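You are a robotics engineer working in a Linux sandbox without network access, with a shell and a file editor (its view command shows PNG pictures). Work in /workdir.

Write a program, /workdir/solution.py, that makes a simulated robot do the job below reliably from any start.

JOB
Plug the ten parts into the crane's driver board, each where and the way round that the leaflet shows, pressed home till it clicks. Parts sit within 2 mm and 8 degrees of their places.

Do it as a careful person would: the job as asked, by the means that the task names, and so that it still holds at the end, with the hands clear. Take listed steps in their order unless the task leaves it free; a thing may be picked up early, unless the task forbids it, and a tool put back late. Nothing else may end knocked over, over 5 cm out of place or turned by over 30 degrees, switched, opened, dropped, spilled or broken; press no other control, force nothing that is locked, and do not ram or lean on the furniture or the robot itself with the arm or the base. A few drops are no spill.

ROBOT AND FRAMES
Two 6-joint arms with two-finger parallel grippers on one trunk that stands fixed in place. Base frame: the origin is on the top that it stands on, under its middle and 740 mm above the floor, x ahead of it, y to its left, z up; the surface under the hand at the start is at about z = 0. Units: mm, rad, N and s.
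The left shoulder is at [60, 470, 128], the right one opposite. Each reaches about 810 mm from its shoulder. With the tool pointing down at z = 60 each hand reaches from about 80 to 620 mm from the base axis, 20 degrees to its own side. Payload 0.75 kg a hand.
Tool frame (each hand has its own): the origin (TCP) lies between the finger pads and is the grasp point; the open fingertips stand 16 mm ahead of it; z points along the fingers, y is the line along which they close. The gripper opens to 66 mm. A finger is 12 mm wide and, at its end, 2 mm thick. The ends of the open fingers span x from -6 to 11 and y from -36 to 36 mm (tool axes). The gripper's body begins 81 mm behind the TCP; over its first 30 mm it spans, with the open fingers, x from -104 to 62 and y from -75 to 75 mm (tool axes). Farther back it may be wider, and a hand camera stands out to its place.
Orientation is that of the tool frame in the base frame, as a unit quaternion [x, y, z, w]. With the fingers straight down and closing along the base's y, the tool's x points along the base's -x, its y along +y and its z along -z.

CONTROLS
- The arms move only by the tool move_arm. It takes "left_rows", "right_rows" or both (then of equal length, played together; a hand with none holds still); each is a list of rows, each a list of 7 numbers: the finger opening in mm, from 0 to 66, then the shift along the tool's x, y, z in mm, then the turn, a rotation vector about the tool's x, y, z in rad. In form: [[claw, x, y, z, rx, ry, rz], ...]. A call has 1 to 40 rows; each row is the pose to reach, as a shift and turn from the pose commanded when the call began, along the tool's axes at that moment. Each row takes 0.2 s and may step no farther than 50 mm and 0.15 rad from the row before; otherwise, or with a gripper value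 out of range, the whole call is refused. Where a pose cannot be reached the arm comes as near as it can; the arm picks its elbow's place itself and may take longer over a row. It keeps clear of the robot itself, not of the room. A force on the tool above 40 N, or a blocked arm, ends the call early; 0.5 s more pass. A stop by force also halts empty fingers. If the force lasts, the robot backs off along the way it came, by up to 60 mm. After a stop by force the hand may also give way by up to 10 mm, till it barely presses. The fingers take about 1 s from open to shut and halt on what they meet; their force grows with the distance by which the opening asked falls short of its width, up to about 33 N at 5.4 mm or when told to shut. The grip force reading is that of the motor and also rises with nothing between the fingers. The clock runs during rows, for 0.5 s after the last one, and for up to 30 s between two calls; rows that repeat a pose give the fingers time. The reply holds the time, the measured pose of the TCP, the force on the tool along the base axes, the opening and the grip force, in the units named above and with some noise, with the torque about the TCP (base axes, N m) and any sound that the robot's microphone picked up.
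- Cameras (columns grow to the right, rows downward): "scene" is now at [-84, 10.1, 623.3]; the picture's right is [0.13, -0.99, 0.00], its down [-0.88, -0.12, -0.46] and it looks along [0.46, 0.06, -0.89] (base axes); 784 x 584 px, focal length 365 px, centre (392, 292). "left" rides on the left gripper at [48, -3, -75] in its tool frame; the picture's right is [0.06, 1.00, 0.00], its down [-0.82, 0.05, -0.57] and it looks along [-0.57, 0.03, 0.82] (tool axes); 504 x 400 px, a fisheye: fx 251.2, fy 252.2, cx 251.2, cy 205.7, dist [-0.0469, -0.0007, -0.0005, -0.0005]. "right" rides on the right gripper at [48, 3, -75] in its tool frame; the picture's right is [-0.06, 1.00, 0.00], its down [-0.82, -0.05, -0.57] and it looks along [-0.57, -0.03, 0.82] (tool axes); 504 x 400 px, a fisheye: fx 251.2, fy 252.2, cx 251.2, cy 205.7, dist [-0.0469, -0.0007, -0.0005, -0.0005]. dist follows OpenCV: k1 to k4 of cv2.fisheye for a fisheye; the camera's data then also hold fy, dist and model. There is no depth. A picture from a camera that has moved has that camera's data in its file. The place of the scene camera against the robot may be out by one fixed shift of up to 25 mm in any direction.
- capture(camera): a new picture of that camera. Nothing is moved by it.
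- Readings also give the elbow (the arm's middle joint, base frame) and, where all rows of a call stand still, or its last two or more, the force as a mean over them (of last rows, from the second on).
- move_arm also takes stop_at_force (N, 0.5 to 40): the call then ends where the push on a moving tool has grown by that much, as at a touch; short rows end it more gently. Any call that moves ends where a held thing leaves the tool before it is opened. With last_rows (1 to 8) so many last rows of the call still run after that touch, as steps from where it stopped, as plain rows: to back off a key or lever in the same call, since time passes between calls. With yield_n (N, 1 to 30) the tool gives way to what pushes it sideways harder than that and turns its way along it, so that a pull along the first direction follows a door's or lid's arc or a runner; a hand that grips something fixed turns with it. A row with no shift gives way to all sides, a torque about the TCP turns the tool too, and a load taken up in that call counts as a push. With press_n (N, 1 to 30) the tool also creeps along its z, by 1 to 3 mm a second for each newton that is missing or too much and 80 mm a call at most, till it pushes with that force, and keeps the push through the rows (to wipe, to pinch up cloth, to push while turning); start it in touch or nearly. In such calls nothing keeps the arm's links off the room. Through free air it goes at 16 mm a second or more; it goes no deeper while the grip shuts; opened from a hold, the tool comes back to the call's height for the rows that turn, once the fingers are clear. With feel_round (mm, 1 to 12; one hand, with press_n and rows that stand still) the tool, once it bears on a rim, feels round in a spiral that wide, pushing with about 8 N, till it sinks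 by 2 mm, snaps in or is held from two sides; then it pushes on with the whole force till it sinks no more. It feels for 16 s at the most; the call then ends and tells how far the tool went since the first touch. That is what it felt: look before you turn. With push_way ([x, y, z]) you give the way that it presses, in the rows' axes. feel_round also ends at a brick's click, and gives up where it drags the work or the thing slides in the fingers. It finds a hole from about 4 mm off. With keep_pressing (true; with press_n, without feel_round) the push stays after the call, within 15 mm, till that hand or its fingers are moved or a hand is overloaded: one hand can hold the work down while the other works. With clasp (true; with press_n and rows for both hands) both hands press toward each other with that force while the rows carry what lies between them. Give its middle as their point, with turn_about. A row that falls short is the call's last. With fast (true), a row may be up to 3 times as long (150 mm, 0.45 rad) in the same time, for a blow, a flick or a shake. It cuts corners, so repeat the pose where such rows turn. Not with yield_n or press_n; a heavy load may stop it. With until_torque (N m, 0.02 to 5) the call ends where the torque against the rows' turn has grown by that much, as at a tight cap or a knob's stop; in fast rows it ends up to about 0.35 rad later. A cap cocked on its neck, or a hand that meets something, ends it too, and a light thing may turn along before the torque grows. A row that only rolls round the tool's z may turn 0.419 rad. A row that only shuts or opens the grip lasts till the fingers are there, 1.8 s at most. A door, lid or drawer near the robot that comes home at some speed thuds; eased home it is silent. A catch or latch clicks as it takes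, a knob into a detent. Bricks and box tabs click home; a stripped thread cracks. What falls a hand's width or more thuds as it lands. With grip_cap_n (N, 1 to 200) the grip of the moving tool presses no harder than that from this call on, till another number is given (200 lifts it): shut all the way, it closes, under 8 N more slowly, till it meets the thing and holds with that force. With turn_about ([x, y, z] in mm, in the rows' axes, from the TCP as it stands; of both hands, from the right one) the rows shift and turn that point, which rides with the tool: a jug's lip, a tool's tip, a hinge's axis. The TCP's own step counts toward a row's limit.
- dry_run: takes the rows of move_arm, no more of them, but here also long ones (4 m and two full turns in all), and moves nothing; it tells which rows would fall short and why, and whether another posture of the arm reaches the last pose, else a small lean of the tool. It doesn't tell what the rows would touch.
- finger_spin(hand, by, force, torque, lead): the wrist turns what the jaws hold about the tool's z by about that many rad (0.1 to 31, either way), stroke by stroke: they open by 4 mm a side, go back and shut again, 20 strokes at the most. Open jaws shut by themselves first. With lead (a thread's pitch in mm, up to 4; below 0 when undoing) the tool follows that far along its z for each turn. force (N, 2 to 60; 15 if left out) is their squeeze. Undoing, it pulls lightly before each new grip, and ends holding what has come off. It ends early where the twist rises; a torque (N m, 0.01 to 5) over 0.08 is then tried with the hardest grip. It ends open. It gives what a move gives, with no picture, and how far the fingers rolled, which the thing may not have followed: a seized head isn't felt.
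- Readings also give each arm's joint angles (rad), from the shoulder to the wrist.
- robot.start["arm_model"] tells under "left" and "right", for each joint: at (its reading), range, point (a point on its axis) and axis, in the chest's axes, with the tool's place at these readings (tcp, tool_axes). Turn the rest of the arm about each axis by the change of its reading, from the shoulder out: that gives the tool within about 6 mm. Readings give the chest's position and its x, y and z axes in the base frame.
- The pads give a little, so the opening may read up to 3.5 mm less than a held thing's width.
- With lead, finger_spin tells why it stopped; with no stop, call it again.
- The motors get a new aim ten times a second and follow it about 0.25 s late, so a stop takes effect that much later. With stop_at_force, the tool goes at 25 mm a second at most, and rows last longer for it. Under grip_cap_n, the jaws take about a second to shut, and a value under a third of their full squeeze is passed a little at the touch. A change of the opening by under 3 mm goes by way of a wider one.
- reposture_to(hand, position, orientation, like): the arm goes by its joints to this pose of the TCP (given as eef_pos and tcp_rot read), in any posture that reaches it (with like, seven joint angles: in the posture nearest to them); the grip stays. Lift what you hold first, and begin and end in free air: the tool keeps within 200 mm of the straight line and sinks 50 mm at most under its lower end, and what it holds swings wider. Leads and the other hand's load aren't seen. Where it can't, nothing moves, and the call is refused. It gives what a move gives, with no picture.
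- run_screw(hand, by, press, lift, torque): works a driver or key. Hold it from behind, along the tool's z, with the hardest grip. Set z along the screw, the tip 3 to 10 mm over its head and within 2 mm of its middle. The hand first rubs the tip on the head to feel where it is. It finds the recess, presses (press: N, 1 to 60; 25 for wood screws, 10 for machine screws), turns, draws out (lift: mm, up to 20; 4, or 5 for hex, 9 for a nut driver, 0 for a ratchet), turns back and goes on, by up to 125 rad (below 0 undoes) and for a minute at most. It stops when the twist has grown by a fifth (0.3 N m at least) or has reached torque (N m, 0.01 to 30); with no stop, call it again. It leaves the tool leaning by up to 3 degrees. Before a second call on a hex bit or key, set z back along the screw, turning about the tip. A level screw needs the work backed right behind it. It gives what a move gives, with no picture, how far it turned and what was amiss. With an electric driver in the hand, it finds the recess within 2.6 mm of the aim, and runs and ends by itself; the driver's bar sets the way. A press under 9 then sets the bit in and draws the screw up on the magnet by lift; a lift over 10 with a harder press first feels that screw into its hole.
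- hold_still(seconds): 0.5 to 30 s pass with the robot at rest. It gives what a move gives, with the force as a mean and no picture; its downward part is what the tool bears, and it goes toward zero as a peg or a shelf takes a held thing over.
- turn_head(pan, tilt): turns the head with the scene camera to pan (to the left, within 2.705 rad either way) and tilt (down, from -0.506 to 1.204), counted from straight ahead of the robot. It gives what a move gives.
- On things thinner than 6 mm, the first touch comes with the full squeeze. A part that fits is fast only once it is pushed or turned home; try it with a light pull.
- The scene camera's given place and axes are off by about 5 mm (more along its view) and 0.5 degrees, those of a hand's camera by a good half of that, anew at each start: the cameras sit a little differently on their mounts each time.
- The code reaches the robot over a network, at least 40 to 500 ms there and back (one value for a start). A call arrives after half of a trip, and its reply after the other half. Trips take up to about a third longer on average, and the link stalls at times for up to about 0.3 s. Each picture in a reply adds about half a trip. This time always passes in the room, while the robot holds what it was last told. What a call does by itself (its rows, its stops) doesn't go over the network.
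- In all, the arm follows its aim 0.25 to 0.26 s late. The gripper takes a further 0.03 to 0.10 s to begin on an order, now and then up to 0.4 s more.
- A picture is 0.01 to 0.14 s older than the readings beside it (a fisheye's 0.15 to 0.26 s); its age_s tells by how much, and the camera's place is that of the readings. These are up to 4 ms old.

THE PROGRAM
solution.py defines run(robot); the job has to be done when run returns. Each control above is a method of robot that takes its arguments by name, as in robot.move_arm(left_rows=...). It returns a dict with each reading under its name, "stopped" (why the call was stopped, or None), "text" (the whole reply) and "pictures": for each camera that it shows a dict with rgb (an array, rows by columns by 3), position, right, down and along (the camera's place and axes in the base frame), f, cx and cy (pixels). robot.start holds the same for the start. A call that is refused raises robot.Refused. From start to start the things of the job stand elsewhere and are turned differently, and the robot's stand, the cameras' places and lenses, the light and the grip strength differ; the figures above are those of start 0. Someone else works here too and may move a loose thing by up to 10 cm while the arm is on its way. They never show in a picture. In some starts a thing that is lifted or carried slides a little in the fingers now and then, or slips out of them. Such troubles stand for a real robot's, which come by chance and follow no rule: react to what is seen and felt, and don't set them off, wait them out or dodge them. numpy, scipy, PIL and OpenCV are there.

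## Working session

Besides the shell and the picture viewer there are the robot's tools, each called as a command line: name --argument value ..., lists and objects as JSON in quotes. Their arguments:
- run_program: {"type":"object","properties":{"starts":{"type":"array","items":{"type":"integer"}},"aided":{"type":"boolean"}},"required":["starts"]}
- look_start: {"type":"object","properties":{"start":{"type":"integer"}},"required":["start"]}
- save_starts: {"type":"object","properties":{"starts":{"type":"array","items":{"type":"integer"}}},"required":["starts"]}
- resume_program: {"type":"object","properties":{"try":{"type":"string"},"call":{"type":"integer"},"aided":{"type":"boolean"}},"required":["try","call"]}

Start 0 reads:
time_s: 0.0
left_eef_pos: [343.6, 86.2, 214.8]
left_tcp_rot: [0.0, 1.0, 0.006, -0.004]
left_ft_force: [-1.0, 0.0, -0.7]
left_wrist_torque: [-0.05, -0.03, 0.0]
left_grip_width: 66.0
left_gripper_force: 0.1
left_joint angles: [0.934, 0.445, 0.0, 0.986, 0.0, 1.724, 0.934]
left_elbow: [169.1, 323.2, 373.1]
right_eef_pos: [368.5, -198.4, 215.9]
right_tcp_rot: [-0.001, 1.0, -0.004, -0.004]
right_ft_force: [0.8, -0.3, 0.0]
right_wrist_torque: [0.06, -0.05, -0.01]
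right_grip_width: 66.0
right_gripper_force: 0.1
right_joint angles: [0.723, 0.185, 0.0, 1.374, 0.0, 1.597, 0.719]
right_elbow: [144.9, -395.2, 412.0]
chest position: [-0.2, -0.0, 127.9]
chest axes: [[1.0, 0.0, 0.0], [0.0, 1.0, 0.0], [0.0, 0.0, 1.0]]
head pan, tilt: [0.131, 1.093]
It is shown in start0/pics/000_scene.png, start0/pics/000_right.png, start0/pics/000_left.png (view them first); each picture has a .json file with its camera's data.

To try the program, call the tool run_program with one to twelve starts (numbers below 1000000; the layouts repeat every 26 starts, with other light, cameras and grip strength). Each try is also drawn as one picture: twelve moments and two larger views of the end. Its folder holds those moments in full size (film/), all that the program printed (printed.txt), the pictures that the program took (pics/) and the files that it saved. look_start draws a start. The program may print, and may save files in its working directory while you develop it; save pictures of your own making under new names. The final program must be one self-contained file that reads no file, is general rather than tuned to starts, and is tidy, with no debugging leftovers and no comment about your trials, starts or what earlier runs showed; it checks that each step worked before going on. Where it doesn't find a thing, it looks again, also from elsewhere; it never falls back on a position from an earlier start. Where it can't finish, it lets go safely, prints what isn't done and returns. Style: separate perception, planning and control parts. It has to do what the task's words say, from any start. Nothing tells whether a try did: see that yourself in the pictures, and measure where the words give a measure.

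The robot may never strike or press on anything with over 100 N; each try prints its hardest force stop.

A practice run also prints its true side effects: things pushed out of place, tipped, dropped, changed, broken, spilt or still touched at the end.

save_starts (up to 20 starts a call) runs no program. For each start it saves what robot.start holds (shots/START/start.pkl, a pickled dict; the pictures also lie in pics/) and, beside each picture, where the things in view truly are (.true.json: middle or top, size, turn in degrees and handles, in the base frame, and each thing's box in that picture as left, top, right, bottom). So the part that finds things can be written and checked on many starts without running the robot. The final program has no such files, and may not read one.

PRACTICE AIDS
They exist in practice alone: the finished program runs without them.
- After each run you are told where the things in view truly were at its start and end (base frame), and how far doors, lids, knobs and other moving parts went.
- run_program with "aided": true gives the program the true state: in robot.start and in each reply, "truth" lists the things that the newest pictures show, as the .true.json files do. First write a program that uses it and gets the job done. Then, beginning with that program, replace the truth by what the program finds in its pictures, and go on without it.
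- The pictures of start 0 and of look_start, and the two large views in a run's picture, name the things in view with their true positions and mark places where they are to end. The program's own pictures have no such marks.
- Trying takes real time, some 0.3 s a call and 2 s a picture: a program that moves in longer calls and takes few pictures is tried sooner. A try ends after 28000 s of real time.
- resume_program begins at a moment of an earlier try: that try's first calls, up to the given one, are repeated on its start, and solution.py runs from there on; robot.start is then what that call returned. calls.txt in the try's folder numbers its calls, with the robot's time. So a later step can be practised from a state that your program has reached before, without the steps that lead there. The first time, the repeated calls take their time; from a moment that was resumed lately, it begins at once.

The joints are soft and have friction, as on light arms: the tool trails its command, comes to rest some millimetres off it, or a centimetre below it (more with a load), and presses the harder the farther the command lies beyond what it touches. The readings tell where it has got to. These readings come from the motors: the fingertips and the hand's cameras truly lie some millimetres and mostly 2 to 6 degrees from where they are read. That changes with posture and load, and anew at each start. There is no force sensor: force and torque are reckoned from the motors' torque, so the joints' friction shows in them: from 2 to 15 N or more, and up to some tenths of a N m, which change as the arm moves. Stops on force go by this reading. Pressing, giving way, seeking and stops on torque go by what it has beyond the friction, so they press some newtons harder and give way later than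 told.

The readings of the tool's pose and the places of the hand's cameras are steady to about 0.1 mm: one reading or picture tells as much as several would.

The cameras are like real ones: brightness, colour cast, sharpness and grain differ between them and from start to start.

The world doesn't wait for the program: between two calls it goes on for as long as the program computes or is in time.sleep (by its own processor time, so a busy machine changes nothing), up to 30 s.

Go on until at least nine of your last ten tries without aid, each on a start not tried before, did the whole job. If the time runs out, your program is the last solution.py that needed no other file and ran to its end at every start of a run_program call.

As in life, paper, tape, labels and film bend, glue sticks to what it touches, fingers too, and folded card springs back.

```bash
cd /workdir; ls -laR . | head -50; cat start0/pics/*.json; nproc; free -g; python3 -V; pip list 2>/dev/null
```

```text
.:
total 16
drwxr-xr-x  4 agent agent 4096 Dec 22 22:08 .
drwxr-xr-x 22 root  root  4096 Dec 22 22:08 ..
drwxr-xr-x  2 agent agent 4096 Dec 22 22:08 pics
drwxr-xr-x  3 agent agent 4096 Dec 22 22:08 start0

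./pics:
total 8
drwxr-xr-x 2 agent agent 4096 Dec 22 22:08 .
drwxr-xr-x 4 agent agent 4096 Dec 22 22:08 ..

./start0:
total 12
drwxr-xr-x 3 agent agent 4096 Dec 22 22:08 .
drwxr-xr-x 4 agent agent 4096 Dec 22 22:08 ..
drwxr-xr-x 2 agent agent 4096 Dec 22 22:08 pics

./start0/pics:
total 1180
drwxr-xr-x 2 agent agent   4096 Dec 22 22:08 .
drwxr-xr-x 3 agent agent   4096 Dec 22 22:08 ..
-rw-r--r-- 1 agent agent    272 Jan  1  1970 000_left.json
-rw-r--r-- 1 agent agent 266921 Jan  1  1970 000_left.png
-rw-r--r-- 1 agent agent    277 Jan  1  1970 000_right.json
-rw-r--r-- 1 agent agent 250200 Jan  1  1970 000_right.png
-rw-r--r-- 1 agent agent    193 Jan  1  1970 000_scene.json
-rw-r--r-- 1 agent agent 661717 Jan  1  1970 000_scene.png
{"position": [297.2, 82.6, 290.8], "right": [-0.0587, 0.9982, 0.0141], "down": [0.8207, 0.0402, 0.5699], "along": [0.5683, 0.045, -0.8216], "f": 251.2, "cx": 251.2, "cy": 205.7, "fy": 252.2, "dist": [-0.0469, -0.0007, -0.0005, -0.0005], "model": "fisheye", "age_s": 0.174}{"position": [320.7, -195.6, 292.3], "right": [0.0586, 0.9983, -0.0072], "down": [0.8215, -0.0442, 0.5684], "along": [0.5671, -0.0392, -0.8227], "f": 251.2, "cx": 251.2, "cy": 205.7, "fy": 252.2, "dist": [-0.0469, -0.0007, -0.0005, -0.0005], "model": "fisheye", "age_s": 0.178}{"position": [-84.0, 10.1, 623.3], "right": [0.1311, -0.9914, 0.0], "down": [-0.8804, -0.1164, -0.4598], "along": [0.4559, 0.0603, -0.888], "f": 364.7, "cx": 392.0, "cy": 292.0, "age_s": 0.044}2
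               total        used        free      shared  buff/cache   available
Mem:               3           0           3           0           0           3
Swap:              0           0           0
Python 3.13.15
```

View /workdir/start0/pics/000_scene.png

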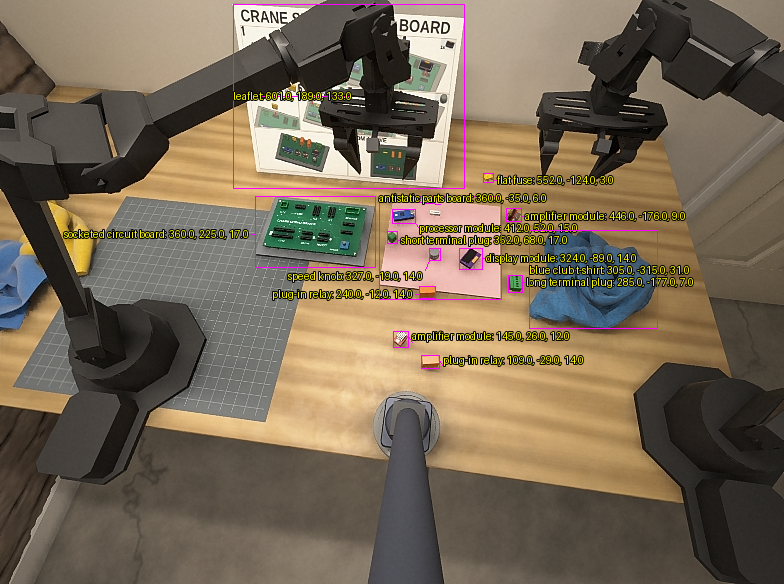

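View /workdir/start0/pics/000_right.png

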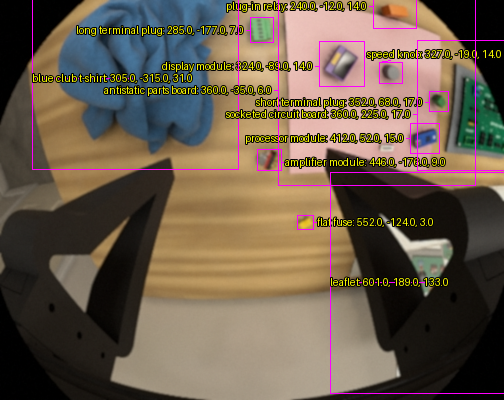

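View /workdir/start0/pics/000_left.png

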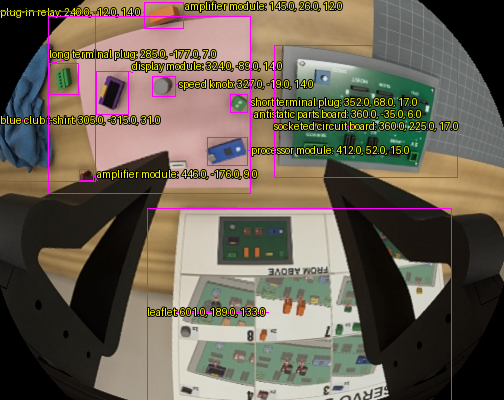

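save_starts --starts '[0,1,2,3,4,5,6,7,8,9,10,11,12,13,14,15,16,17,18,19]'

```text
shots/0: start.pkl, pics/000_scene.true.json, pics/000_right.true.json, pics/000_left.true.json
shots/1: start.pkl, pics/000_scene.true.json, pics/000_right.true.json, pics/000_left.true.json
shots/2: start.pkl, pics/000_scene.true.json, pics/000_right.true.json, pics/000_left.true.json
shots/3: start.pkl, pics/000_scene.true.json, pics/000_right.true.json, pics/000_left.true.json
shots/4: start.pkl, pics/000_scene.true.json, pics/000_right.true.json, pics/000_left.true.json
shots/5: start.pkl, pics/000_scene.true.json, pics/000_right.true.json, pics/000_left.true.json
shots/6: start.pkl, pics/000_scene.true.json, pics/000_right.true.json, pics/000_left.true.json
shots/7: start.pkl, pics/000_scene.true.json, pics/000_right.true.json, pics/000_left.true.json
shots/8: start.pkl, pics/000_scene.true.json, pics/000_right.true.json, pics/000_left.true.json
shots/9: start.pkl, pics/000_scene.true.json, pics/000_right.true.json, pics/000_left.true.json
shots/10: start.pkl, pics/000_scene.true.json, pics/000_right.true.json, pics/000_left.true.json
shots/11: start.pkl, pics/000_scene.true.json, pics/000_right.true.json, pics/000_left.true.json
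shots/12: start.pkl, pics/000_scene.true.json, pics/000_right.true.json, pics/000_left.true.json
shots/13: start.pkl, pics/000_scene.true.json, pics/000_right.true.json, pics/000_left.true.json
shots/14: start.pkl, pics/000_scene.true.json, pics/000_right.true.json, pics/000_left.true.json
shots/15: start.pkl, pics/000_scene.true.json, pics/000_right.true.json, pics/000_left.true.json
shots/16: start.pkl, pics/000_scene.true.json, pics/000_right.true.json, pics/000_left.true.json
shots/17: start.pkl, pics/000_scene.true.json, pics/000_right.true.json, pics/000_left.true.json
shots/18: start.pkl, pics/000_scene.true.json, pics/000_right.true.json, pics/000_left.true.json
shots/19: start.pkl, pics/000_scene.true.json, pics/000_right.true.json, pics/000_left.true.json
```

```bash
cd /workdir; ls -R shots/0; cat shots/0/pics/*scene*.true.json; python3 -c "
import cv2, scipy, numpy, PIL; print(cv2.__version__, scipy.__version__, numpy.__version__, PIL.__version__)"; which gcc g++ cc; python3 -c "help('modules')" 2>/dev/null | head -100
```

```text
shots/0:
pics
start.pkl

shots/0/pics:
000_left.json
000_left.png
000_left.true.json
000_right.json
000_right.png
000_right.true.json
000_scene.json
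000_scene.png
000_scene.true.json
{"time_s": 0.0, "things": [{"name": "processor module", "centre": [412.0, 52.0, 15.0], "size": [45.0, 20.0, 18.0], "yaw": 108.0, "tilt": 0, "foot_top_z": [6.0, 24.0], "box": [392, 209, 415, 223]}, {"name": "amplifier module", "centre": [145.0, 26.0, 12.0], "size": [22.0, 17.0, 24.0], "yaw": 148.0, "tilt": 0, "foot_top_z": [0.0, 24.0], "box": [393, 331, 408, 347]}, {"name": "amplifier module", "centre": [446.0, -176.0, 9.0], "size": [22.0, 17.0, 24.0], "yaw": 158.0, "tilt": 103, "foot_top_z": [-2.0, 20.0], "box": [506, 208, 521, 221]}, {"name": "display module", "centre": [324.0, -89.0, 14.0], "size": [38.0, 26.0, 16.0], "yaw": 149.0, "tilt": 0, "foot_top_z": [6.0, 22.0], "box": [459, 248, 482, 269]}, {"name": "plug-in relay", "centre": [109.0, -29.0, 14.0], "size": [14.0, 28.0, 28.0], "yaw": -169.0, "tilt": 0, "foot_top_z": [0.0, 28.0], "box": [421, 355, 439, 368]}, {"name": "plug-in relay", "centre": [240.0, -12.0, 14.0], "size": [14.0, 28.0, 28.0], "yaw": -170.0, "tilt": 2, "foot_top_z": [0.0, 29.0], "box": [419, 286, 435, 298]}, {"name": "flat fuse", "centre": [552.0, -124.0, 3.0], "size": [19.0, 5.0, 19.0], "yaw": 122.0, "tilt": 90, "foot_top_z": [0.0, 5.0], "box": [483, 173, 493, 182]}, {"name": "short terminal plug", "centre": [352.0, 68.0, 17.0], "size": [13.0, 14.0, 21.0], "yaw": 143.0, "tilt": 0, "foot_top_z": [6.0, 27.0], "box": [387, 231, 397, 243]}, {"name": "long terminal plug", "centre": [285.0, -177.0, 7.0], "size": [28.0, 14.0, 21.0], "yaw": 4.0, "tilt": 90, "foot_top_z": [0.0, 14.0], "box": [508, 275, 522, 292]}, {"name": "speed knob", "centre": [327.0, -19.0, 14.0], "size": [19.0, 19.0, 16.0], "yaw": 12.0, "tilt": 0, "foot_top_z": [6.0, 22.0], "box": [429, 248, 440, 260]}, {"name": "blue club t-shirt", "centre": [305.0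, -315.0, 31.0], "corners": [[210.0, -339.0, 33.0], [388.0, -402.0, 20.0], [418.0, -259.0, 2.0], [219.0, -204.0, 1.0]], "top_z": 104.0, "own_corners": [[301.0, -311.0, 31.0], [307.0, -329.0, 1.0], [326.0, -258.0, 1.0], [361.0, -409.0, 1.0]], "lies_open": 0.19, "neck": [373.0, -320.0, 2.0], "box": [529, 230, 657, 328]}, {"name": "antistatic parts board", "centre": [360.0, -35.0, 6.0], "size": [230.0, 220.0, 12.0], "yaw": -90.0, "tilt": 0, "foot_top_z": [0.0, 12.0], "box": [379, 196, 501, 299]}, {"name": "socketed circuit board", "centre": [360.0, 225.0, 17.0], "size": [220.0, 150.0, 35.0], "yaw": -90.0, "tilt": 0, "foot_top_z": [0.0, 35.0], "box": [255, 196, 375, 267]}, {"name": "leaflet", "centre": [601.0, 189.0, 133.0], "size": [420.0, 193.0, 265.0], "yaw": -89.0, "tilt": 0, "foot_top_z": [0.0, 265.0], "box": [233, 4, 464, 188]}]}4.12.0 1.16.1 2.3.5 12.3.0

Please wait a moment while I gather a list of all available modules...

OpenGL              _stat               fcntl               readline
PIL                 _statistics         filecmp             reprlib
__future__          _string             fileinput           resource
__hello__           _strptime           fnmatch             rlcompleter
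__phello__          _struct             fractions           robot_link
_abc                _suggestions        fsspec              runpy
_aix_support        _symtable           ftplib              sched
_android_support    _sysconfig          functools           scipy
_apple_support      _sysconfigdata__linux_x86_64-linux-gnu gc                  secrets
_ast                _testbuffer         genericpath         select
_asyncio            _testcapi           getopt              selectors
_bisect             _testclinic         getpass             shelve
_blake2             _testclinic_limited gettext             shlex
_bz2                _testexternalinspection glfw                shutil
_codecs             _testimportmultiple glob                signal
_codecs_cn          _testinternalcapi   graphlib            site
_codecs_hk          _testlimitedcapi    grp                 smtplib
_codecs_iso2022     _testmultiphase     gzip                socket
_codecs_jp          _testsinglephase    hashlib             socketserver
_codecs_kr          _thread             heapq               sqlite3
_codecs_tw          _threading_local    hmac                sre_compile
_collections        _tokenize           html                sre_constants
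_collections_abc    _tracemalloc        http                sre_parse
_colorize           _typing             idlelib             ssl
_compat_pickle      _uuid               imaplib             stat
_compression        _warnings           importlib           statistics
_contextvars        _weakref            importlib_resources string
_csv                _weakrefset         inspect             stringprep
_ctypes             _xxtestfuzz         io                  struct
_ctypes_test        _zoneinfo           ipaddress           subprocess
_curses             abc                 itertools           symtable
_curses_panel       absl                json                sys
_datetime           antigravity         keyword             sysconfig
_dbm                argparse            linecache           syslog
_decimal            array               locale              tabnanny
_elementtree        ast                 logging             tarfile
_functools          asyncio             lzma                tempfile
_gdbm               atexit              mailbox             termios
_hashlib            base64              marshal             test
_heapq              bdb                 math                textwrap
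_imp                binascii            mimetypes           this
_interpchannels     bisect              mmap                threading
_interpqueues       builtins            modulefinder        time
_interpreters       bz2                 mujoco              timeit
_io                 cProfile            multiprocessing     tkinter
_ios_support        calendar            netrc               token
_json               cmath               ntpath              tokenize
_locale             cmd                 nturl2path          tomllib
_lsprof             code                numbers             trace
_lzma               codecs              numpy               traceback
_markupbase         codeop              opcode              tracemalloc
_md5                collections         operator            tty
_multibytecodec     colorsys            optparse            turtle
_multiprocessing    compileall          os                  turtledemo
_opcode             concurrent          pathlib             types
_opcode_metadata    configparser        pdb                 typing
_operator           contextlib          pickle              typing_extensions
_osx_support        contextvars         pickletools         unicodedata
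_pickle             copy                pkgutil             unittest
_posixshmem         copyreg             platform            urllib
_posixsubprocess    csv                 plistlib            uuid
_py_abc             ctypes              poplib              venv
_pydatetime         curses              posix               warnings
_pydecimal          cv2                 posixpath           wave
_pyio               dataclasses         pprint              weakref
_pylong             datetime            profile             webbrowser
_pyrepl             dbm                 pstats              wsgiref
_queue              decimal             pty                 xml
_random             difflib             pwd                 xmlrpc
_sha1               dis                 py_compile          xxlimited
_sha2               doctest             pyclbr              xxlimited_35
_sha3               email               pydoc               xxsubtype
_signal             encodings           pydoc_data          zipapp
_sitebuiltins       ensurepip           pyexpat             zipfile
_socket             enum                queue               zipimport
_sqlite3            errno               quopri              zipp
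_sre                etils               random              zlib
_ssl                faulthandler        re                  zoneinfo

Enter any module name to get more help.  Or, type "modules spam" to search
for modules whose name or summary contain the string "spam".
which: no gcc in (/usr/local/sbin:/usr/local/bin:/usr/sbin:/usr/bin:/sbin:/bin)
which: no g++ in (/usr/local/sbin:/usr/local/bin:/usr/sbin:/usr/bin:/sbin:/bin)
which: no cc in (/usr/local/sbin:/usr/local/bin:/usr/sbin:/usr/bin:/sbin:/bin)
```

save_starts --starts '[20,21,22,23,24,25]'

```text
shots/20: start.pkl, pics/000_scene.true.json, pics/000_right.true.json, pics/000_left.true.json
shots/21: start.pkl, pics/000_scene.true.json, pics/000_right.true.json, pics/000_left.true.json
shots/22: start.pkl, pics/000_scene.true.json, pics/000_right.true.json, pics/000_left.true.json
shots/23: start.pkl, pics/000_scene.true.json, pics/000_right.true.json, pics/000_left.true.json
shots/24: start.pkl, pics/000_scene.true.json, pics/000_right.true.json, pics/000_left.true.json
shots/25: start.pkl, pics/000_scene.true.json, pics/000_right.true.json, pics/000_left.true.json
```

```bash
cd /workdir; cat > /tmp/a.py <<'E'
import json,pickle,numpy as np
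s=pickle.load(open('shots/0/start.pkl','rb'))
for k,v in s.items():
    if k=='pictures':
        for c,p in v.items(): print(c,{a:(b if a!='rgb' else b.shape) for a,b in p.items()})
    else: print(k,repr(v))
E
python3 /tmp/a.py
python3 - <<'E'
import cv2,numpy as np
for n,r in enumerate([range(0,6),range(6,12)]):
    ims=[cv2.imread(f'shots/{i}/pics/000_scene.png')[0:480] for i in r]
    cv2.imwrite(f'/tmp/m{n}.png',np.vstack([np.hstack(ims[i:i+2]) for i in range(0,6,2)]))
E
```

```text
stopped None
text 'time_s: 0.0\nleft_eef_pos: [343.6, 86.2, 214.8]\nleft_tcp_rot: [0.0, 1.0, 0.006, -0.004]\nleft_ft_force: [-1.0, 0.0, -0.7]\nleft_wrist_torque: [-0.05, -0.03, 0.0]\nleft_grip_width: 66.0\nleft_gripper_force: 0.1\nleft_joint angles: [0.934, 0.445, 0.0, 0.986, 0.0, 1.724, 0.934]\nleft_elbow: [169.1, 323.2, 373.1]\nright_eef_pos: [368.5, -198.4, 215.9]\nright_tcp_rot: [-0.001, 1.0, -0.004, -0.004]\nright_ft_force: [0.8, -0.3, 0.0]\nright_wrist_torque: [0.06, -0.05, -0.01]\nright_grip_width: 66.0\nright_gripper_force: 0.1\nright_joint angles: [0.723, 0.185, 0.0, 1.374, 0.0, 1.597, 0.719]\nright_elbow: [144.9, -395.2, 412.0]\nchest position: [-0.2, -0.0, 127.9]\nchest axes: [[1.0, 0.0, 0.0], [0.0, 1.0, 0.0], [0.0, 0.0, 1.0]]\nhead pan, tilt: [0.131, 1.093]'
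time_s 0.0
left_eef_pos [343.6, 86.2, 214.8]
left_tcp_rot [0.0, 1.0, 0.006, -0.004]
left_ft_force [-1.0, 0.0, -0.7]
left_wrist_torque [-0.05, -0.03, 0.0]
left_grip_width 66.0
left_gripper_force 0.1
left_joint angles [0.934, 0.445, 0.0, 0.986, 0.0, 1.724, 0.934]
left_elbow [169.1, 323.2, 373.1]
right_eef_pos [368.5, -198.4, 215.9]
right_tcp_rot [-0.001, 1.0, -0.004, -0.004]
right_ft_force [0.8, -0.3, 0.0]
right_wrist_torque [0.06, -0.05, -0.01]
right_grip_width 66.0
right_gripper_force 0.1
right_joint angles [0.723, 0.185, 0.0, 1.374, 0.0, 1.597, 0.719]
right_elbow [144.9, -395.2, 412.0]
chest position [-0.2, -0.0, 127.9]
chest axes [[1.0, 0.0, 0.0], [0.0, 1.0, 0.0], [0.0, 0.0, 1.0]]
head pan, tilt [0.131, 1.093]
scene {'position': array([-84. ,  10.1, 623.3]), 'right': array([ 0.1311, -0.9914,  0.    ]), 'down': array([-0.8804, -0.1164, -0.4598]), 'along': array([ 0.4559,  0.0603, -0.888 ]), 'f': 364.7, 'cx': 392.0, 'cy': 292.0, 'age_s': 0.044, 'rgb': (584, 784, 3)}
right {'position': array([ 320.7, -195.6,  292.3]), 'right': array([ 0.0586,  0.9983, -0.0072]), 'down': array([ 0.8215, -0.0442,  0.5684]), 'along': array([ 0.5671, -0.0392, -0.8227]), 'f': 251.2, 'cx': 251.2, 'cy': 205.7, 'fy': 252.2, 'dist': array([-0.0469, -0.0007, -0.0005, -0.0005]), 'model': 'fisheye', 'age_s': 0.178, 'rgb': (400, 504, 3)}
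left {'position': array([297.2,  82.6, 290.8]), 'right': array([-0.0587,  0.9982,  0.0141]), 'down': array([0.8207, 0.0402, 0.5699]), 'along': array([ 0.5683,  0.045 , -0.8216]), 'f': 251.2, 'cx': 251.2, 'cy': 205.7, 'fy': 252.2, 'dist': array([-0.0469, -0.0007, -0.0005, -0.0005]), 'model': 'fisheye', 'age_s': 0.174, 'rgb': (400, 504, 3)}
arm_model {'left': {'at': [0.93445, 0.44523, 0.0, 0.98681, -0.00035, 1.72386, 0.93323], 'range': [[-3.05433, 3.05433], [-1.81514, 1.22173], [0.0, 0.0], [0.03491, 3.10669], [-3.05433, 3.05433], [-1.8326, 2.19911], [-3.05433, 3.05433]], 'point': [[60.0, 470.0, -48.0], [60.0, 470.0, 0.0], [60.0, 470.0, 0.0], [168.7, 322.8, 245.1], [286.4, 163.5, 272.8], [345.3, 83.9, 286.6], [344.4, 85.1, 181.8]], 'axis': [[0.0, 0.0, -1.0], [0.8043, 0.5943, 0.0], [0.0, 0.0, 0.0], [0.8043, 0.5943, 0.0], [-0.5886, 0.7965, -0.1382], [0.8042, 0.5943, 0.0003], [0.0084, -0.0118, 0.9999]], 'slides': [False, False, False, False, False, False, False], 'tcp': [343.7, 86.2, 86.9], 'tool_axes': [[-1.0, 0.0004, 0.0076], [0.0005, 0.9999, 0.0118], [-0.0076, 0.0118, -0.9999]]}, 'right': {'at': [0.72222, 0.18466, 0.0, 1.37375, -0.00017, 1.59663, 0.71995], 'range': [[-3.05433, 3.05433], [-1.81514, 1.22173], [0.0, 0.0], [0.03491, 3.10669], [-3.05433, 3.05433], [-1.8326, 2.19911], [-3.05433, 3.05433]], 'point': [[60.0, -470.0, -48.0], [60.0, -470.0, 0.0], [60.0, -470.0, 0.0], [145.2, -394.9, 284.0], [295.3, -262.7, 286.5], [370.3, -196.6, 287.8], [369.3, -197.5, 183.0]], 'axis': [[0.0, 0.0, 1.0], [-0.6611, 0.7503, 0.0], [0.0, 0.0, 0.0], [-0.6611, 0.7503, 0.0], [0.7503, 0.661, 0.0126], [-0.6611, 0.7503, -0.0001], [-0.0098, -0.0089, -0.9999]], 'slides': [False, False, False, False, False, False, False], 'tcp': [368.4, -198.4, 88.0], 'tool_axes': [[-1.0, -0.0015, 0.009], [-0.0016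, 1.0, -0.0088], [-0.009, -0.0089, -0.9999]]}}
```

View /tmp/m0.png

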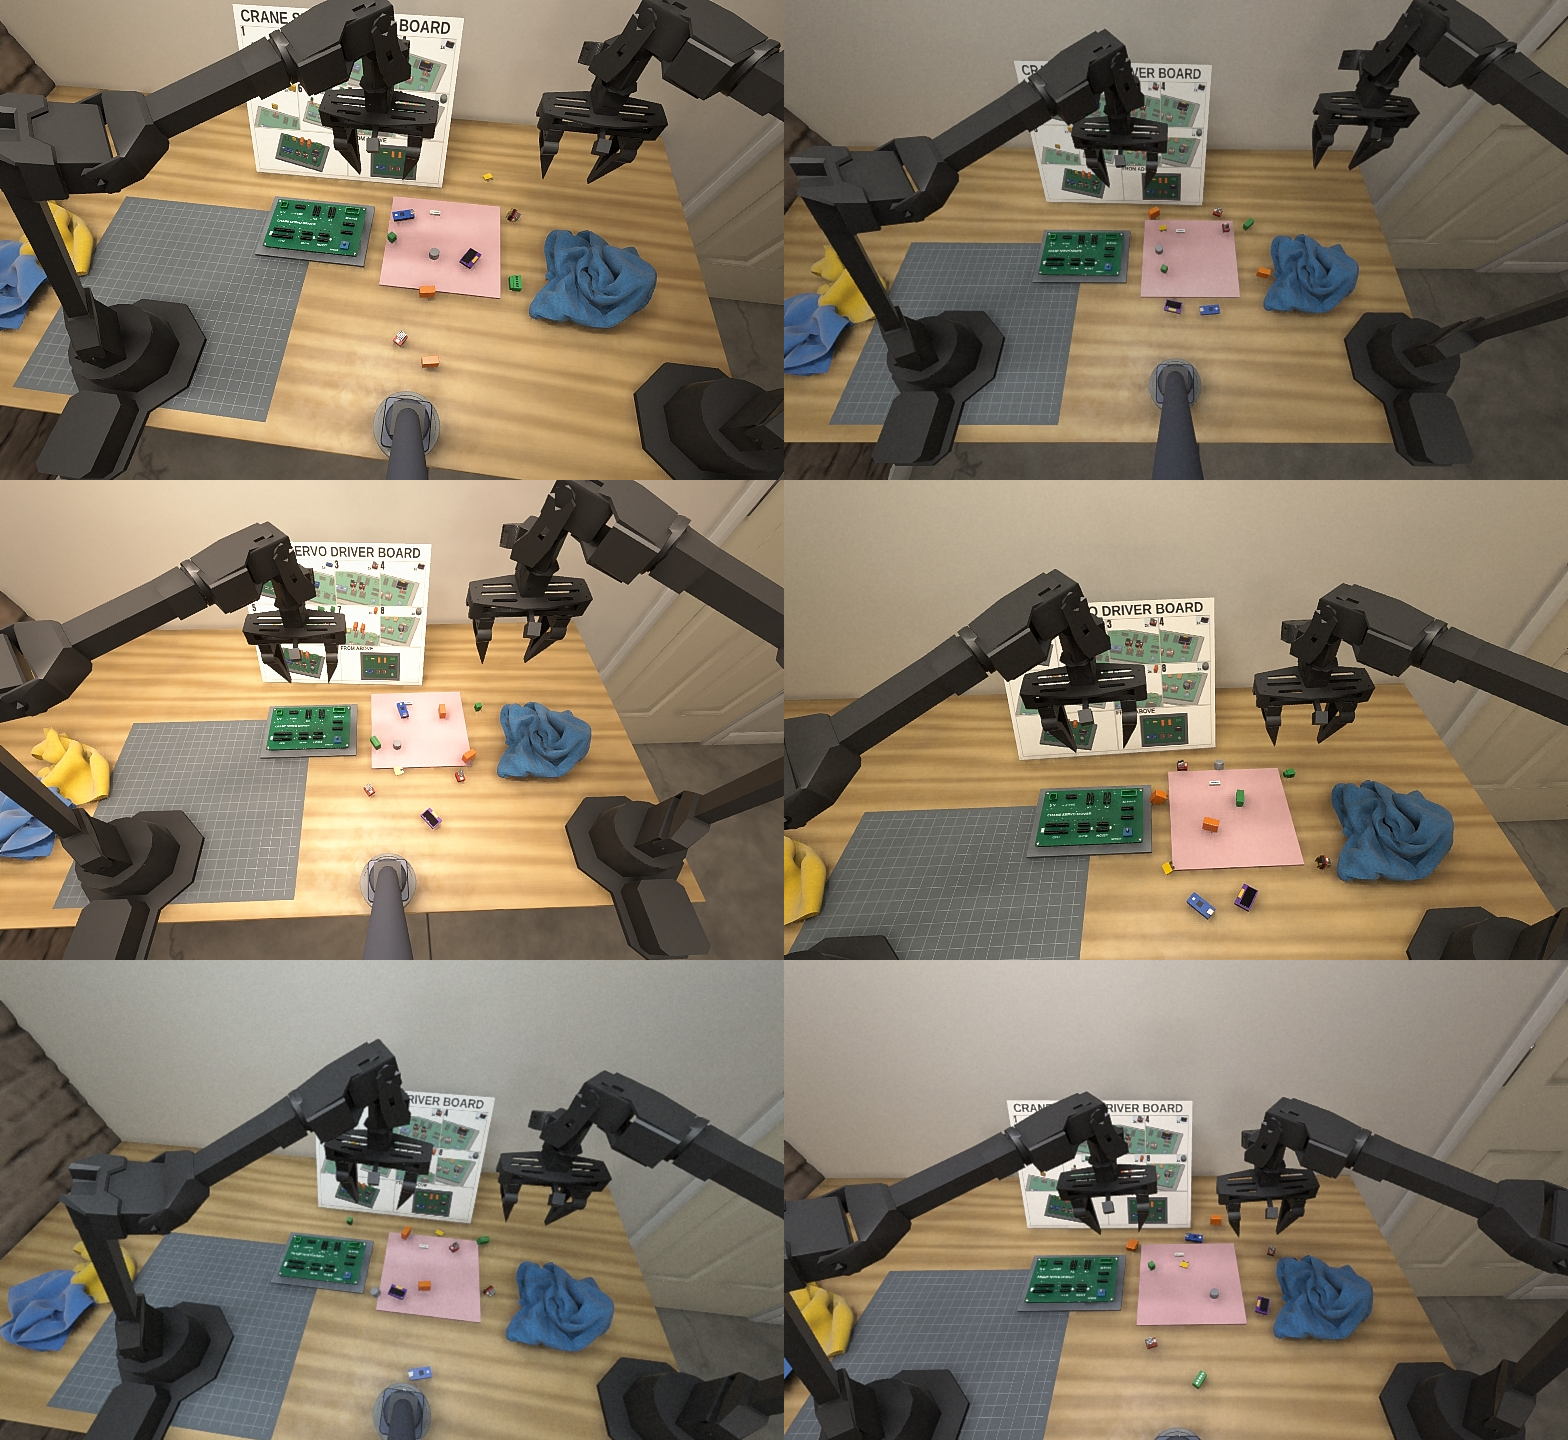

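```bash
cd /workdir; python3 - <<'E'
import json,collections
T=collections.defaultdict(list)
for i in range(26):
    seen={}
    for c in ['scene','left','right']:
        for t in json.load(open(f'shots/{i}/pics/000_{c}.true.json'))['things']:
            seen[(t['name'],tuple(t['centre']))]=t
    for t in seen.values():
        T[t['name']].append((i,t))
for n,l in T.items():
    print(n,len(l),l[0][1].get('size'))
    if 'shirt' in n: continue
    print('  '+' | '.join(f"{i}:{int(t['centre'][0])},{int(t['centre'][1])},{int(t['centre'][2])} y{int(t.get('yaw',0))} t{t.get('tilt')}" for i,t in l))
E
```

```text
processor module 26 [45.0, 20.0, 18.0]
  0:412,52,15 y108 t0 | 1:166,-77,9 y-85 t0 | 2:405,-48,15 y14 t1 | 3:184,-63,9 y47 t0 | 4:77,-27,9 y-75 t0 | 5:486,-51,9 y-100 t0 | 6:247,-44,15 y-111 t0 | 7:459,-208,9 y-132 t0 | 8:217,30,9 y166 t0 | 9:366,-56,15 y111 t0 | 10:313,-5,15 y-91 t0 | 11:292,-141,15 y153 t0 | 12:324,50,15 y-151 t0 | 13:108,-49,9 y61 t0 | 14:293,-47,15 y-178 t0 | 15:223,53,15 y-21 t0 | 16:475,-111,14 y0 t16 | 17:318,-164,12 y-90 t11 | 18:317,-39,15 y76 t0 | 19:238,-45,13 y-9 t12 | 20:185,34,9 y-164 t0 | 21:335,-160,15 y-5 t0 | 22:219,-30,9 y2 t0 | 23:138,-128,9 y-115 t0 | 24:286,-291,9 y-159 t0 | 25:296,-207,9 y-2 t0
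amplifier module 52 [22.0, 17.0, 24.0]
  0:145,26,12 y148 t0 | 0:446,-176,9 y158 t103 | 1:442,-111,12 y64 t0 | 1:388,-128,18 y5 t0 | 2:194,35,12 y-147 t0 | 2:220,-165,12 y-168 t0 | 3:250,-281,11 y-92 t90 | 3:478,-50,12 y-92 t2 | 4:278,-170,9 y129 t90 | 4:383,-88,18 y129 t0 | 5:208,48,12 y-72 t0 | 5:439,-237,12 y159 t0 | 6:373,-132,18 y-84 t0 | 6:149,-119,12 y-113 t0 | 7:315,-91,18 y68 t0 | 7:208,-125,12 y-90 t180 | 8:376,12,18 y-152 t0 | 8:464,-205,12 y90 t0 | 9:351,-188,18 y-150 t0 | 9:221,-197,12 y-103 t0 | 10:146,-33,12 y33 t0 | 10:458,66,18 y-92 t0 | 11:335,36,18 y27 t0 | 11:382,-83,18 y-152 t0 | 12:340,-30,18 y92 t0 | 12:222,-120,12 y-82 t0 | 13:145,-136,12 y-67 t0 | 13:212,-133,12 y-14 t0 | 14:226,83,12 y-130 t0 | 14:307,-209,12 y-9 t0 | 15:181,-104,12 y-22 t0 | 15:307,-158,15 y-55 t23 | 16:216,-48,12 y31 t0 | 16:230,29,12 y147 t0 | 17:347,-30,18 y168 t0 | 17:271,73,18 y-162 t0 | 18:210,84,12 y73 t180 | 18:226,-152,12 y160 t0 | 19:480,-125,14 y-108 t21 | 19:377,-152,18 y-94 t0 | 20:288,74,18 y-153 t0 | 20:414,77,18 y118 t0 | 21:384,-81,18 y159 t0 | 21:234,-94,12 y175 t0 | 22:379,-116,18 y69 t0 | 22:327,-208,12 y177 t0 | 23:268,92,9 y-1 t90 | 23:343,-139,18 y-5 t0 | 24:153,-230,12 y110 t0 | 24:393,-283,12 y-140 t0 | 25:363,46,18 y-12 t0 | 25:212,18,12 y-144 t0
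display module 26 [38.0, 26.0, 16.0]
  0:324,-89,14 y149 t0 | 1:174,4,8 y77 t0 | 2:126,-93,8 y-142 t0 | 3:194,-138,8 y-33 t0 | 4:244,37,14 y-106 t0 | 5:290,-188,8 y-19 t0 | 6:442,-44,14 y82 t0 | 7:304,-156,11 y136 t17 | 8:456,-114,14 y-67 t0 | 9:289,-279,8 y-106 t0 | 10:242,-100,11 y74 t17 | 11:221,42,8 y86 t0 | 12:431,59,14 y161 t0 | 13:276,-105,14 y141 t0 | 14:216,23,8 y-154 t0 | 15:341,49,14 y69 t0 | 16:241,-111,11 y61 t17 | 17:220,-159,8 y-83 t0 | 18:323,-100,14 y-66 t0 | 19:265,-226,14 y-83 t0 | 20:191,-42,8 y-9 t0 | 21:204,-228,8 y147 t0 | 22:323,46,14 y-75 t0 | 23:170,16,8 y24 t0 | 24:364,-131,14 y16 t0 | 25:392,-46,14 y174 t0
plug-in relay 52 [14.0, 28.0, 28.0]
  0:109,-29,14 y-169 t0 | 0:240,-12,14 y-170 t2 | 1:258,-207,14 y162 t0 | 1:434,56,14 y33 t0 | 2:265,-189,20 y33 t0 | 2:393,-143,20 y-89 t0 | 3:327,-93,20 y160 t0 | 3:396,-1,16 y176 t60 | 4:264,-22,20 y-172 t0 | 4:409,35,20 y-113 t0 | 5:540,-110,14 y178 t0 | 5:463,99,7 y-146 t90 | 6:314,-148,20 y56 t0 | 6:393,-194,14 y51 t0 | 7:258,69,20 y87 t0 | 7:401,-124,20 y-24 t0 | 8:219,-64,14 y-9 t0 | 8:276,30,20 y83 t0 | 9:158,-282,14 y1 t0 | 9:396,-126,20 y5 t0 | 10:455,-247,14 y-47 t0 | 10:445,0,20 y-162 t0 | 11:328,-195,14 y-18 t0 | 11:331,-79,20 y77 t0 | 12:478,-152,14 y2 t0 | 12:272,73,20 y-103 t0 | 13:367,-196,14 y5 t0 | 13:415,-107,20 y-143 t0 | 14:262,-111,20 y-154 t0 | 14:239,-180,14 y-166 t0 | 15:428,122,14 y-135 t0 | 15:207,-12,20 y-110 t0 | 16:436,-213,14 y127 t0 | 16:629,-107,14 y-171 t0 | 17:291,-101,20 y117 t0 | 17:556,-88,14 y128 t0 | 18:214,-9,14 y97 t90 | 18:271,-48,20 y-80 t0 | 19:317,-245,20 y-123 t0 | 19:503,-309,14 y79 t0 | 20:413,-22,20 y80 t0 | 20:258,-129,20 y-13 t0 | 21:452,-52,20 y-21 t0 | 21:440,-201,20 y-159 t0 | 22:302,-145,20 y122 t0 | 22:264,-184,14 y10 t90 | 23:213,-128,20 y130 t0 |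 23:87,62,14 y-135 t0 | 24:233,-179,7 y-106 t90 | 24:113,-143,14 y49 t0 | 25:252,-106,20 y-111 t0 | 25:447,-35,20 y78 t0
flat fuse 26 [19.0, 5.0, 19.0]
  0:552,-124,3 y122 t90 | 1:390,32,9 y100 t90 | 2:242,-31,6 y-165 t91 | 3:254,-14,7 y-158 t118 | 4:438,-52,3 y-117 t90 | 5:404,-25,9 y-112 t90 | 6:488,38,3 y-114 t90 | 7:326,60,9 y-44 t90 | 8:359,-169,3 y28 t90 | 9:433,-190,9 y-156 t90 | 10:224,27,3 y128 t90 | 11:228,-64,3 y-2 t90 | 12:484,116,3 y99 t90 | 13:226,-68,3 y-166 t90 | 14:375,-86,9 y85 t90 | 15:89,-79,3 y-117 t90 | 16:313,-111,9 y-79 t90 | 17:463,66,9 y34 t90 | 18:386,-29,9 y150 t90 | 19:291,-110,9 y68 t90 | 20:472,-77,8 y87 t126 | 21:483,-140,3 y25 t90 | 22:248,96,3 y-87 t90 | 23:288,-142,9 y165 t90 | 24:178,-93,3 y52 t90 | 25:184,67,3 y133 t90
short terminal plug 26 [13.0, 14.0, 21.0]
  0:352,68,17 y143 t0 | 1:266,26,17 y-25 t0 | 2:412,-237,11 y16 t0 | 3:452,-269,7 y-102 t90 | 4:438,188,11 y-100 t0 | 5:393,52,17 y123 t0 | 6:310,44,17 y85 t0 | 7:224,-38,11 y7 t0 | 8:495,-62,11 y44 t0 | 9:222,-95,11 y91 t0 | 10:275,89,11 y41 t2 | 11:154,-125,11 y63 t0 | 12:225,91,11 y-59 t0 | 13:308,-28,17 y-9 t0 | 14:199,-46,11 y-60 t0 | 15:416,4,17 y160 t0 | 16:345,-108,17 y115 t0 | 17:523,-143,11 y158 t0 | 18:220,32,11 y-101 t0 | 19:180,-222,11 y116 t0 | 20:498,-88,11 y95 t0 | 21:326,-314,11 y-139 t0 | 22:234,9,11 y-148 t0 | 23:385,-158,11 y-85 t0 | 24:469,29,11 y138 t0 | 25:365,-181,11 y92 t0
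long terminal plug 26 [28.0, 14.0, 21.0]
  0:285,-177,7 y4 t90 | 1:403,-188,11 y135 t0 | 2:310,20,17 y-151 t0 | 3:387,-156,17 y171 t0 | 4:416,-160,14 y-64 t16 | 5:135,-43,11 y-36 t0 | 6:310,-29,17 y159 t0 | 7:169,-52,11 y-21 t0 | 8:355,-54,17 y122 t0 | 9:467,95,11 y167 t0 | 10:495,-25,11 y141 t0 | 11:480,11,14 y-160 t16 | 12:174,25,11 y45 t0 | 13:217,11,11 y-66 t0 | 14:401,-142,17 y26 t0 | 15:434,-130,13 y150 t14 | 16:155,-130,11 y154 t0 | 17:167,25,11 y31 t0 | 18:435,-163,14 y-96 t15 | 19:475,-182,15 y174 t27 | 20:488,-168,7 y-119 t90 | 21:266,-280,11 y-164 t0 | 22:331,-94,17 y-82 t0 | 23:422,119,11 y-151 t0 | 24:301,-32,17 y39 t0 | 25:504,-158,11 y-22 t0
speed knob 26 [19.0, 19.0, 16.0]
  0:327,-19,14 y12 t0 | 1:323,40,14 y176 t0 | 2:306,-30,14 y79 t0 | 3:479,-127,11 y-179 t23 | 4:239,87,12 y83 t28 | 5:319,-87,14 y138 t0 | 6:245,59,14 y113 t0 | 7:404,77,14 y12 t0 | 8:446,79,14 y32 t0 | 9:367,-280,8 y140 t0 | 10:491,-194,8 y22 t0 | 11:559,-99,8 y83 t0 | 12:366,-116,14 y-156 t0 | 13:481,190,8 y9 t0 | 14:487,142,8 y-93 t0 | 15:225,-183,8 y110 t180 | 16:472,143,8 y99 t0 | 17:122,-90,8 y-42 t0 | 18:454,-76,14 y5 t0 | 19:405,-279,8 y-137 t0 | 20:312,-87,14 y-92 t0 | 21:497,-267,8 y29 t0 | 22:486,177,8 y-165 t0 | 23:317,4,14 y114 t0 | 24:532,-258,8 y-152 t0 | 25:407,7,14 y-25 t0
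blue club t-shirt 26 None
antistatic parts board 26 [230.0, 220.0, 12.0]
  0:360,-35,6 y-90 t0 | 1:310,-35,6 y-90 t0 | 2:360,-85,6 y-90 t0 | 3:360,-135,6 y-90 t0 | 4:310,-35,6 y-90 t0 | 5:360,-35,6 y-90 t0 | 6:350,-36,6 y-90 t0 | 7:360,-35,6 y-90 t0 | 8:360,-35,6 y-90 t0 | 9:360,-135,6 y-90 t0 | 10:360,-35,6 y-90 t0 | 11:360,-35,6 y-90 t0 | 12:360,-35,6 y-90 t0 | 13:360,-35,6 y-90 t0 | 14:360,-35,6 y-90 t0 | 15:310,-35,6 y-90 t0 | 16:360,-35,6 y-90 t0 | 17:360,-35,6 y-90 t0 | 18:360,-35,6 y-90 t0 | 19:360,-135,6 y-90 t0 | 20:360,-35,6 y-90 t0 | 21:360,-135,6 y-90 t0 | 22:360,-35,6 y-90 t0 | 23:310,-35,6 y-90 t0 | 24:360,-135,6 y-90 t0 | 25:360,-35,6 y-90 t0
socketed circuit board 26 [220.0, 150.0, 35.0]
  0:360,225,17 y-90 t0 | 1:310,225,17 y-90 t0 | 2:360,175,17 y-90 t0 | 3:360,125,17 y-90 t0 | 4:310,225,17 y-90 t0 | 5:360,225,17 y-90 t0 | 6:360,225,17 y-90 t0 | 7:360,225,17 y-90 t0 | 8:360,225,17 y-90 t0 | 9:360,125,17 y-90 t0 | 10:360,225,17 y-90 t0 | 11:360,225,17 y-90 t0 | 12:360,225,17 y-90 t0 | 13:360,225,17 y-90 t0 | 14:360,225,17 y-90 t0 | 15:310,225,17 y-90 t0 | 16:360,225,17 y-90 t0 | 17:360,225,17 y-90 t0 | 18:360,225,17 y-90 t0 | 19:360,125,17 y-90 t0 | 20:360,225,17 y-90 t0 | 21:360,125,17 y-90 t0 | 22:360,225,17 y-90 t0 | 23:310,225,17 y-90 t0 | 24:360,125,17 y-90 t0 | 25:360,225,17 y-90 t0
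leaflet 26 [420.0, 193.0, 265.0]
  0:601,189,133 y-89 t0 | 1:572,136,133 y-91 t0 | 2:605,100,133 y-94 t0 | 3:622,88,133 y-87 t0 | 4:577,77,133 y-91 t0 | 5:623,165,133 y-90 t0 | 6:628,128,133 y-90 t0 | 7:614,107,133 y-94 t0 | 8:624,122,133 y-91 t0 | 9:615,27,133 y-90 t0 | 10:628,131,133 y-89 t0 | 11:615,238,133 y-89 t0 | 12:622,171,133 y-87 t0 | 13:617,137,133 y-90 t0 | 14:617,99,133 y-91 t0 | 15:558,179,133 y-89 t0 | 16:606,164,133 y-93 t0 | 17:606,236,133 y-91 t0 | 18:613,74,133 y-94 t0 | 19:610,20,133 y-92 t0 | 20:615,189,133 y-86 t0 | 21:616,38,133 y-88 t0 | 22:622,157,133 y-92 t0 | 23:566,116,133 y-92 t0 | 24:617,-9,133 y-94 t0 | 25:625,93,133 y-88 t0
yellow duster 1 None
  24:285,658,16 y0 tNone
blue bench towel 1 None
  24:145,690,16 y0 tNone
```

look_start --start 3

```text
time_s: 0.0
left_eef_pos: [344.7, 82.6, 238.4]
left_tcp_rot: [-0.001, 1.0, 0.005, -0.004]
left_ft_force: [-0.8, 0.6, 0.3]
left_wrist_torque: [-0.03, 0.03, -0.01]
left_grip_width: 66.0
left_gripper_force: 0.0
left_joint angles: [0.937, 0.483, 0.0, 0.845, -0.002, 1.827, 0.937]
left_elbow: [174.1, 315.0, 366.0]
right_eef_pos: [358.6, -214.5, 216.9]
right_tcp_rot: [-0.001, 1.0, -0.003, -0.004]
right_ft_force: [0.0, -0.1, 0.3]
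right_wrist_torque: [0.03, 0.01, 0.01]
right_grip_width: 66.0
right_gripper_force: 0.0
right_joint angles: [0.707, 0.12, 0.0, 1.459, 0.002, 1.574, 0.705]
right_elbow: [132.0, -408.1, 418.9]
chest position: [0.2, -0.1, 128.1]
chest axes: [[1.0, 0.0004, 0.0], [-0.0004, 1.0, 0.0], [0.0, 0.0, 1.0]]
head pan, tilt: [-0.049, 0.883]
pictures: runs/003_start3/pics/000_scene.png, runs/003_start3/pics/000_right.png, runs/003_start3/pics/000_left.png
```

View /workdir/runs/003_start3/pics/000_scene.png

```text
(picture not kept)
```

```bash
cd /workdir; cat > solution.py <<'E'
import numpy as np, os, time, pickle
from scipy.spatial.transform import Rotation as Rot

def pose(r,h): return np.array(r[h+'_eef_pos']), Rot.from_quat(r[h+'_tcp_rot'])
DOWN=Rot.from_quat([0,1,0,0])
class Arm:
    def __init__(s,robot,h):
        s.robot=robot; s.h=h; s.p,s.R=pose(robot.start,h); s.g=66
    def go(s,p,R,g=None):
        if g is not None: s.g=g
        d=s.R.inv().apply(np.array(p,float)-s.p); w=(s.R.inv()*R).as_rotvec()
        n=int(max(1,np.ceil(np.linalg.norm(d)/30),np.ceil(np.linalg.norm(w)/0.12)))
        rows=[[s.g,*(d*k/n),*(w*k/n)] for k in range(1,n+1)]
        rows+=rows[-1:]*2
        t=time.time()
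        r=s.robot.move_arm(**{s.h+'_rows':[[float(x) for x in q] for q in rows]})
        s.p=np.array(p,float); s.R=R
        pm,Rm=pose(r,s.h)
        print(s.h,p,'err',(pm-s.p).round(1),np.degrees((Rm*R.inv()).as_rotvec()).round(2),r['stopped'],list(r['pictures']),r[s.h+'_ft_force'],round(time.time()-t,2))
        return r
def run(robot):
    print(os.getcwd(), [m for m in dir(robot) if not m.startswith('_')])
    L=Arm(robot,'left'); Rr=Arm(robot,'right')
    def cap(c):
        t=time.time(); r=robot.capture(camera=c); print('cap',c,round(time.time()-t,2)); return r
    r=L.go([330,420,220],DOWN)
    print(r['text'])
    r=cap('scene')
    print(r['text']); print(r.keys())
    tilt=Rot.from_euler('y',-30,degrees=True)*DOWN
    for z in (260,170):
        for y in ((330,240,150,60) if z==260 else (60,150,240,330)):
            L.go([520 if z==260 else 470,y,z],tilt); cap('left')
    L.go([470,100,110],DOWN); cap('left')
    L.go([470,280,110],DOWN); cap('left')
    L.go([340,225,110],DOWN); cap('left')
    for x in (330,390):
        for y in (280,225,170):
            L.go([x,y,65],DOWN); cap('left')
    L.go([340,225,110],DOWN,0); r=cap('left')
    print(r['text']); print(r.get('truth'))
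E
```

```text
(no output)
```

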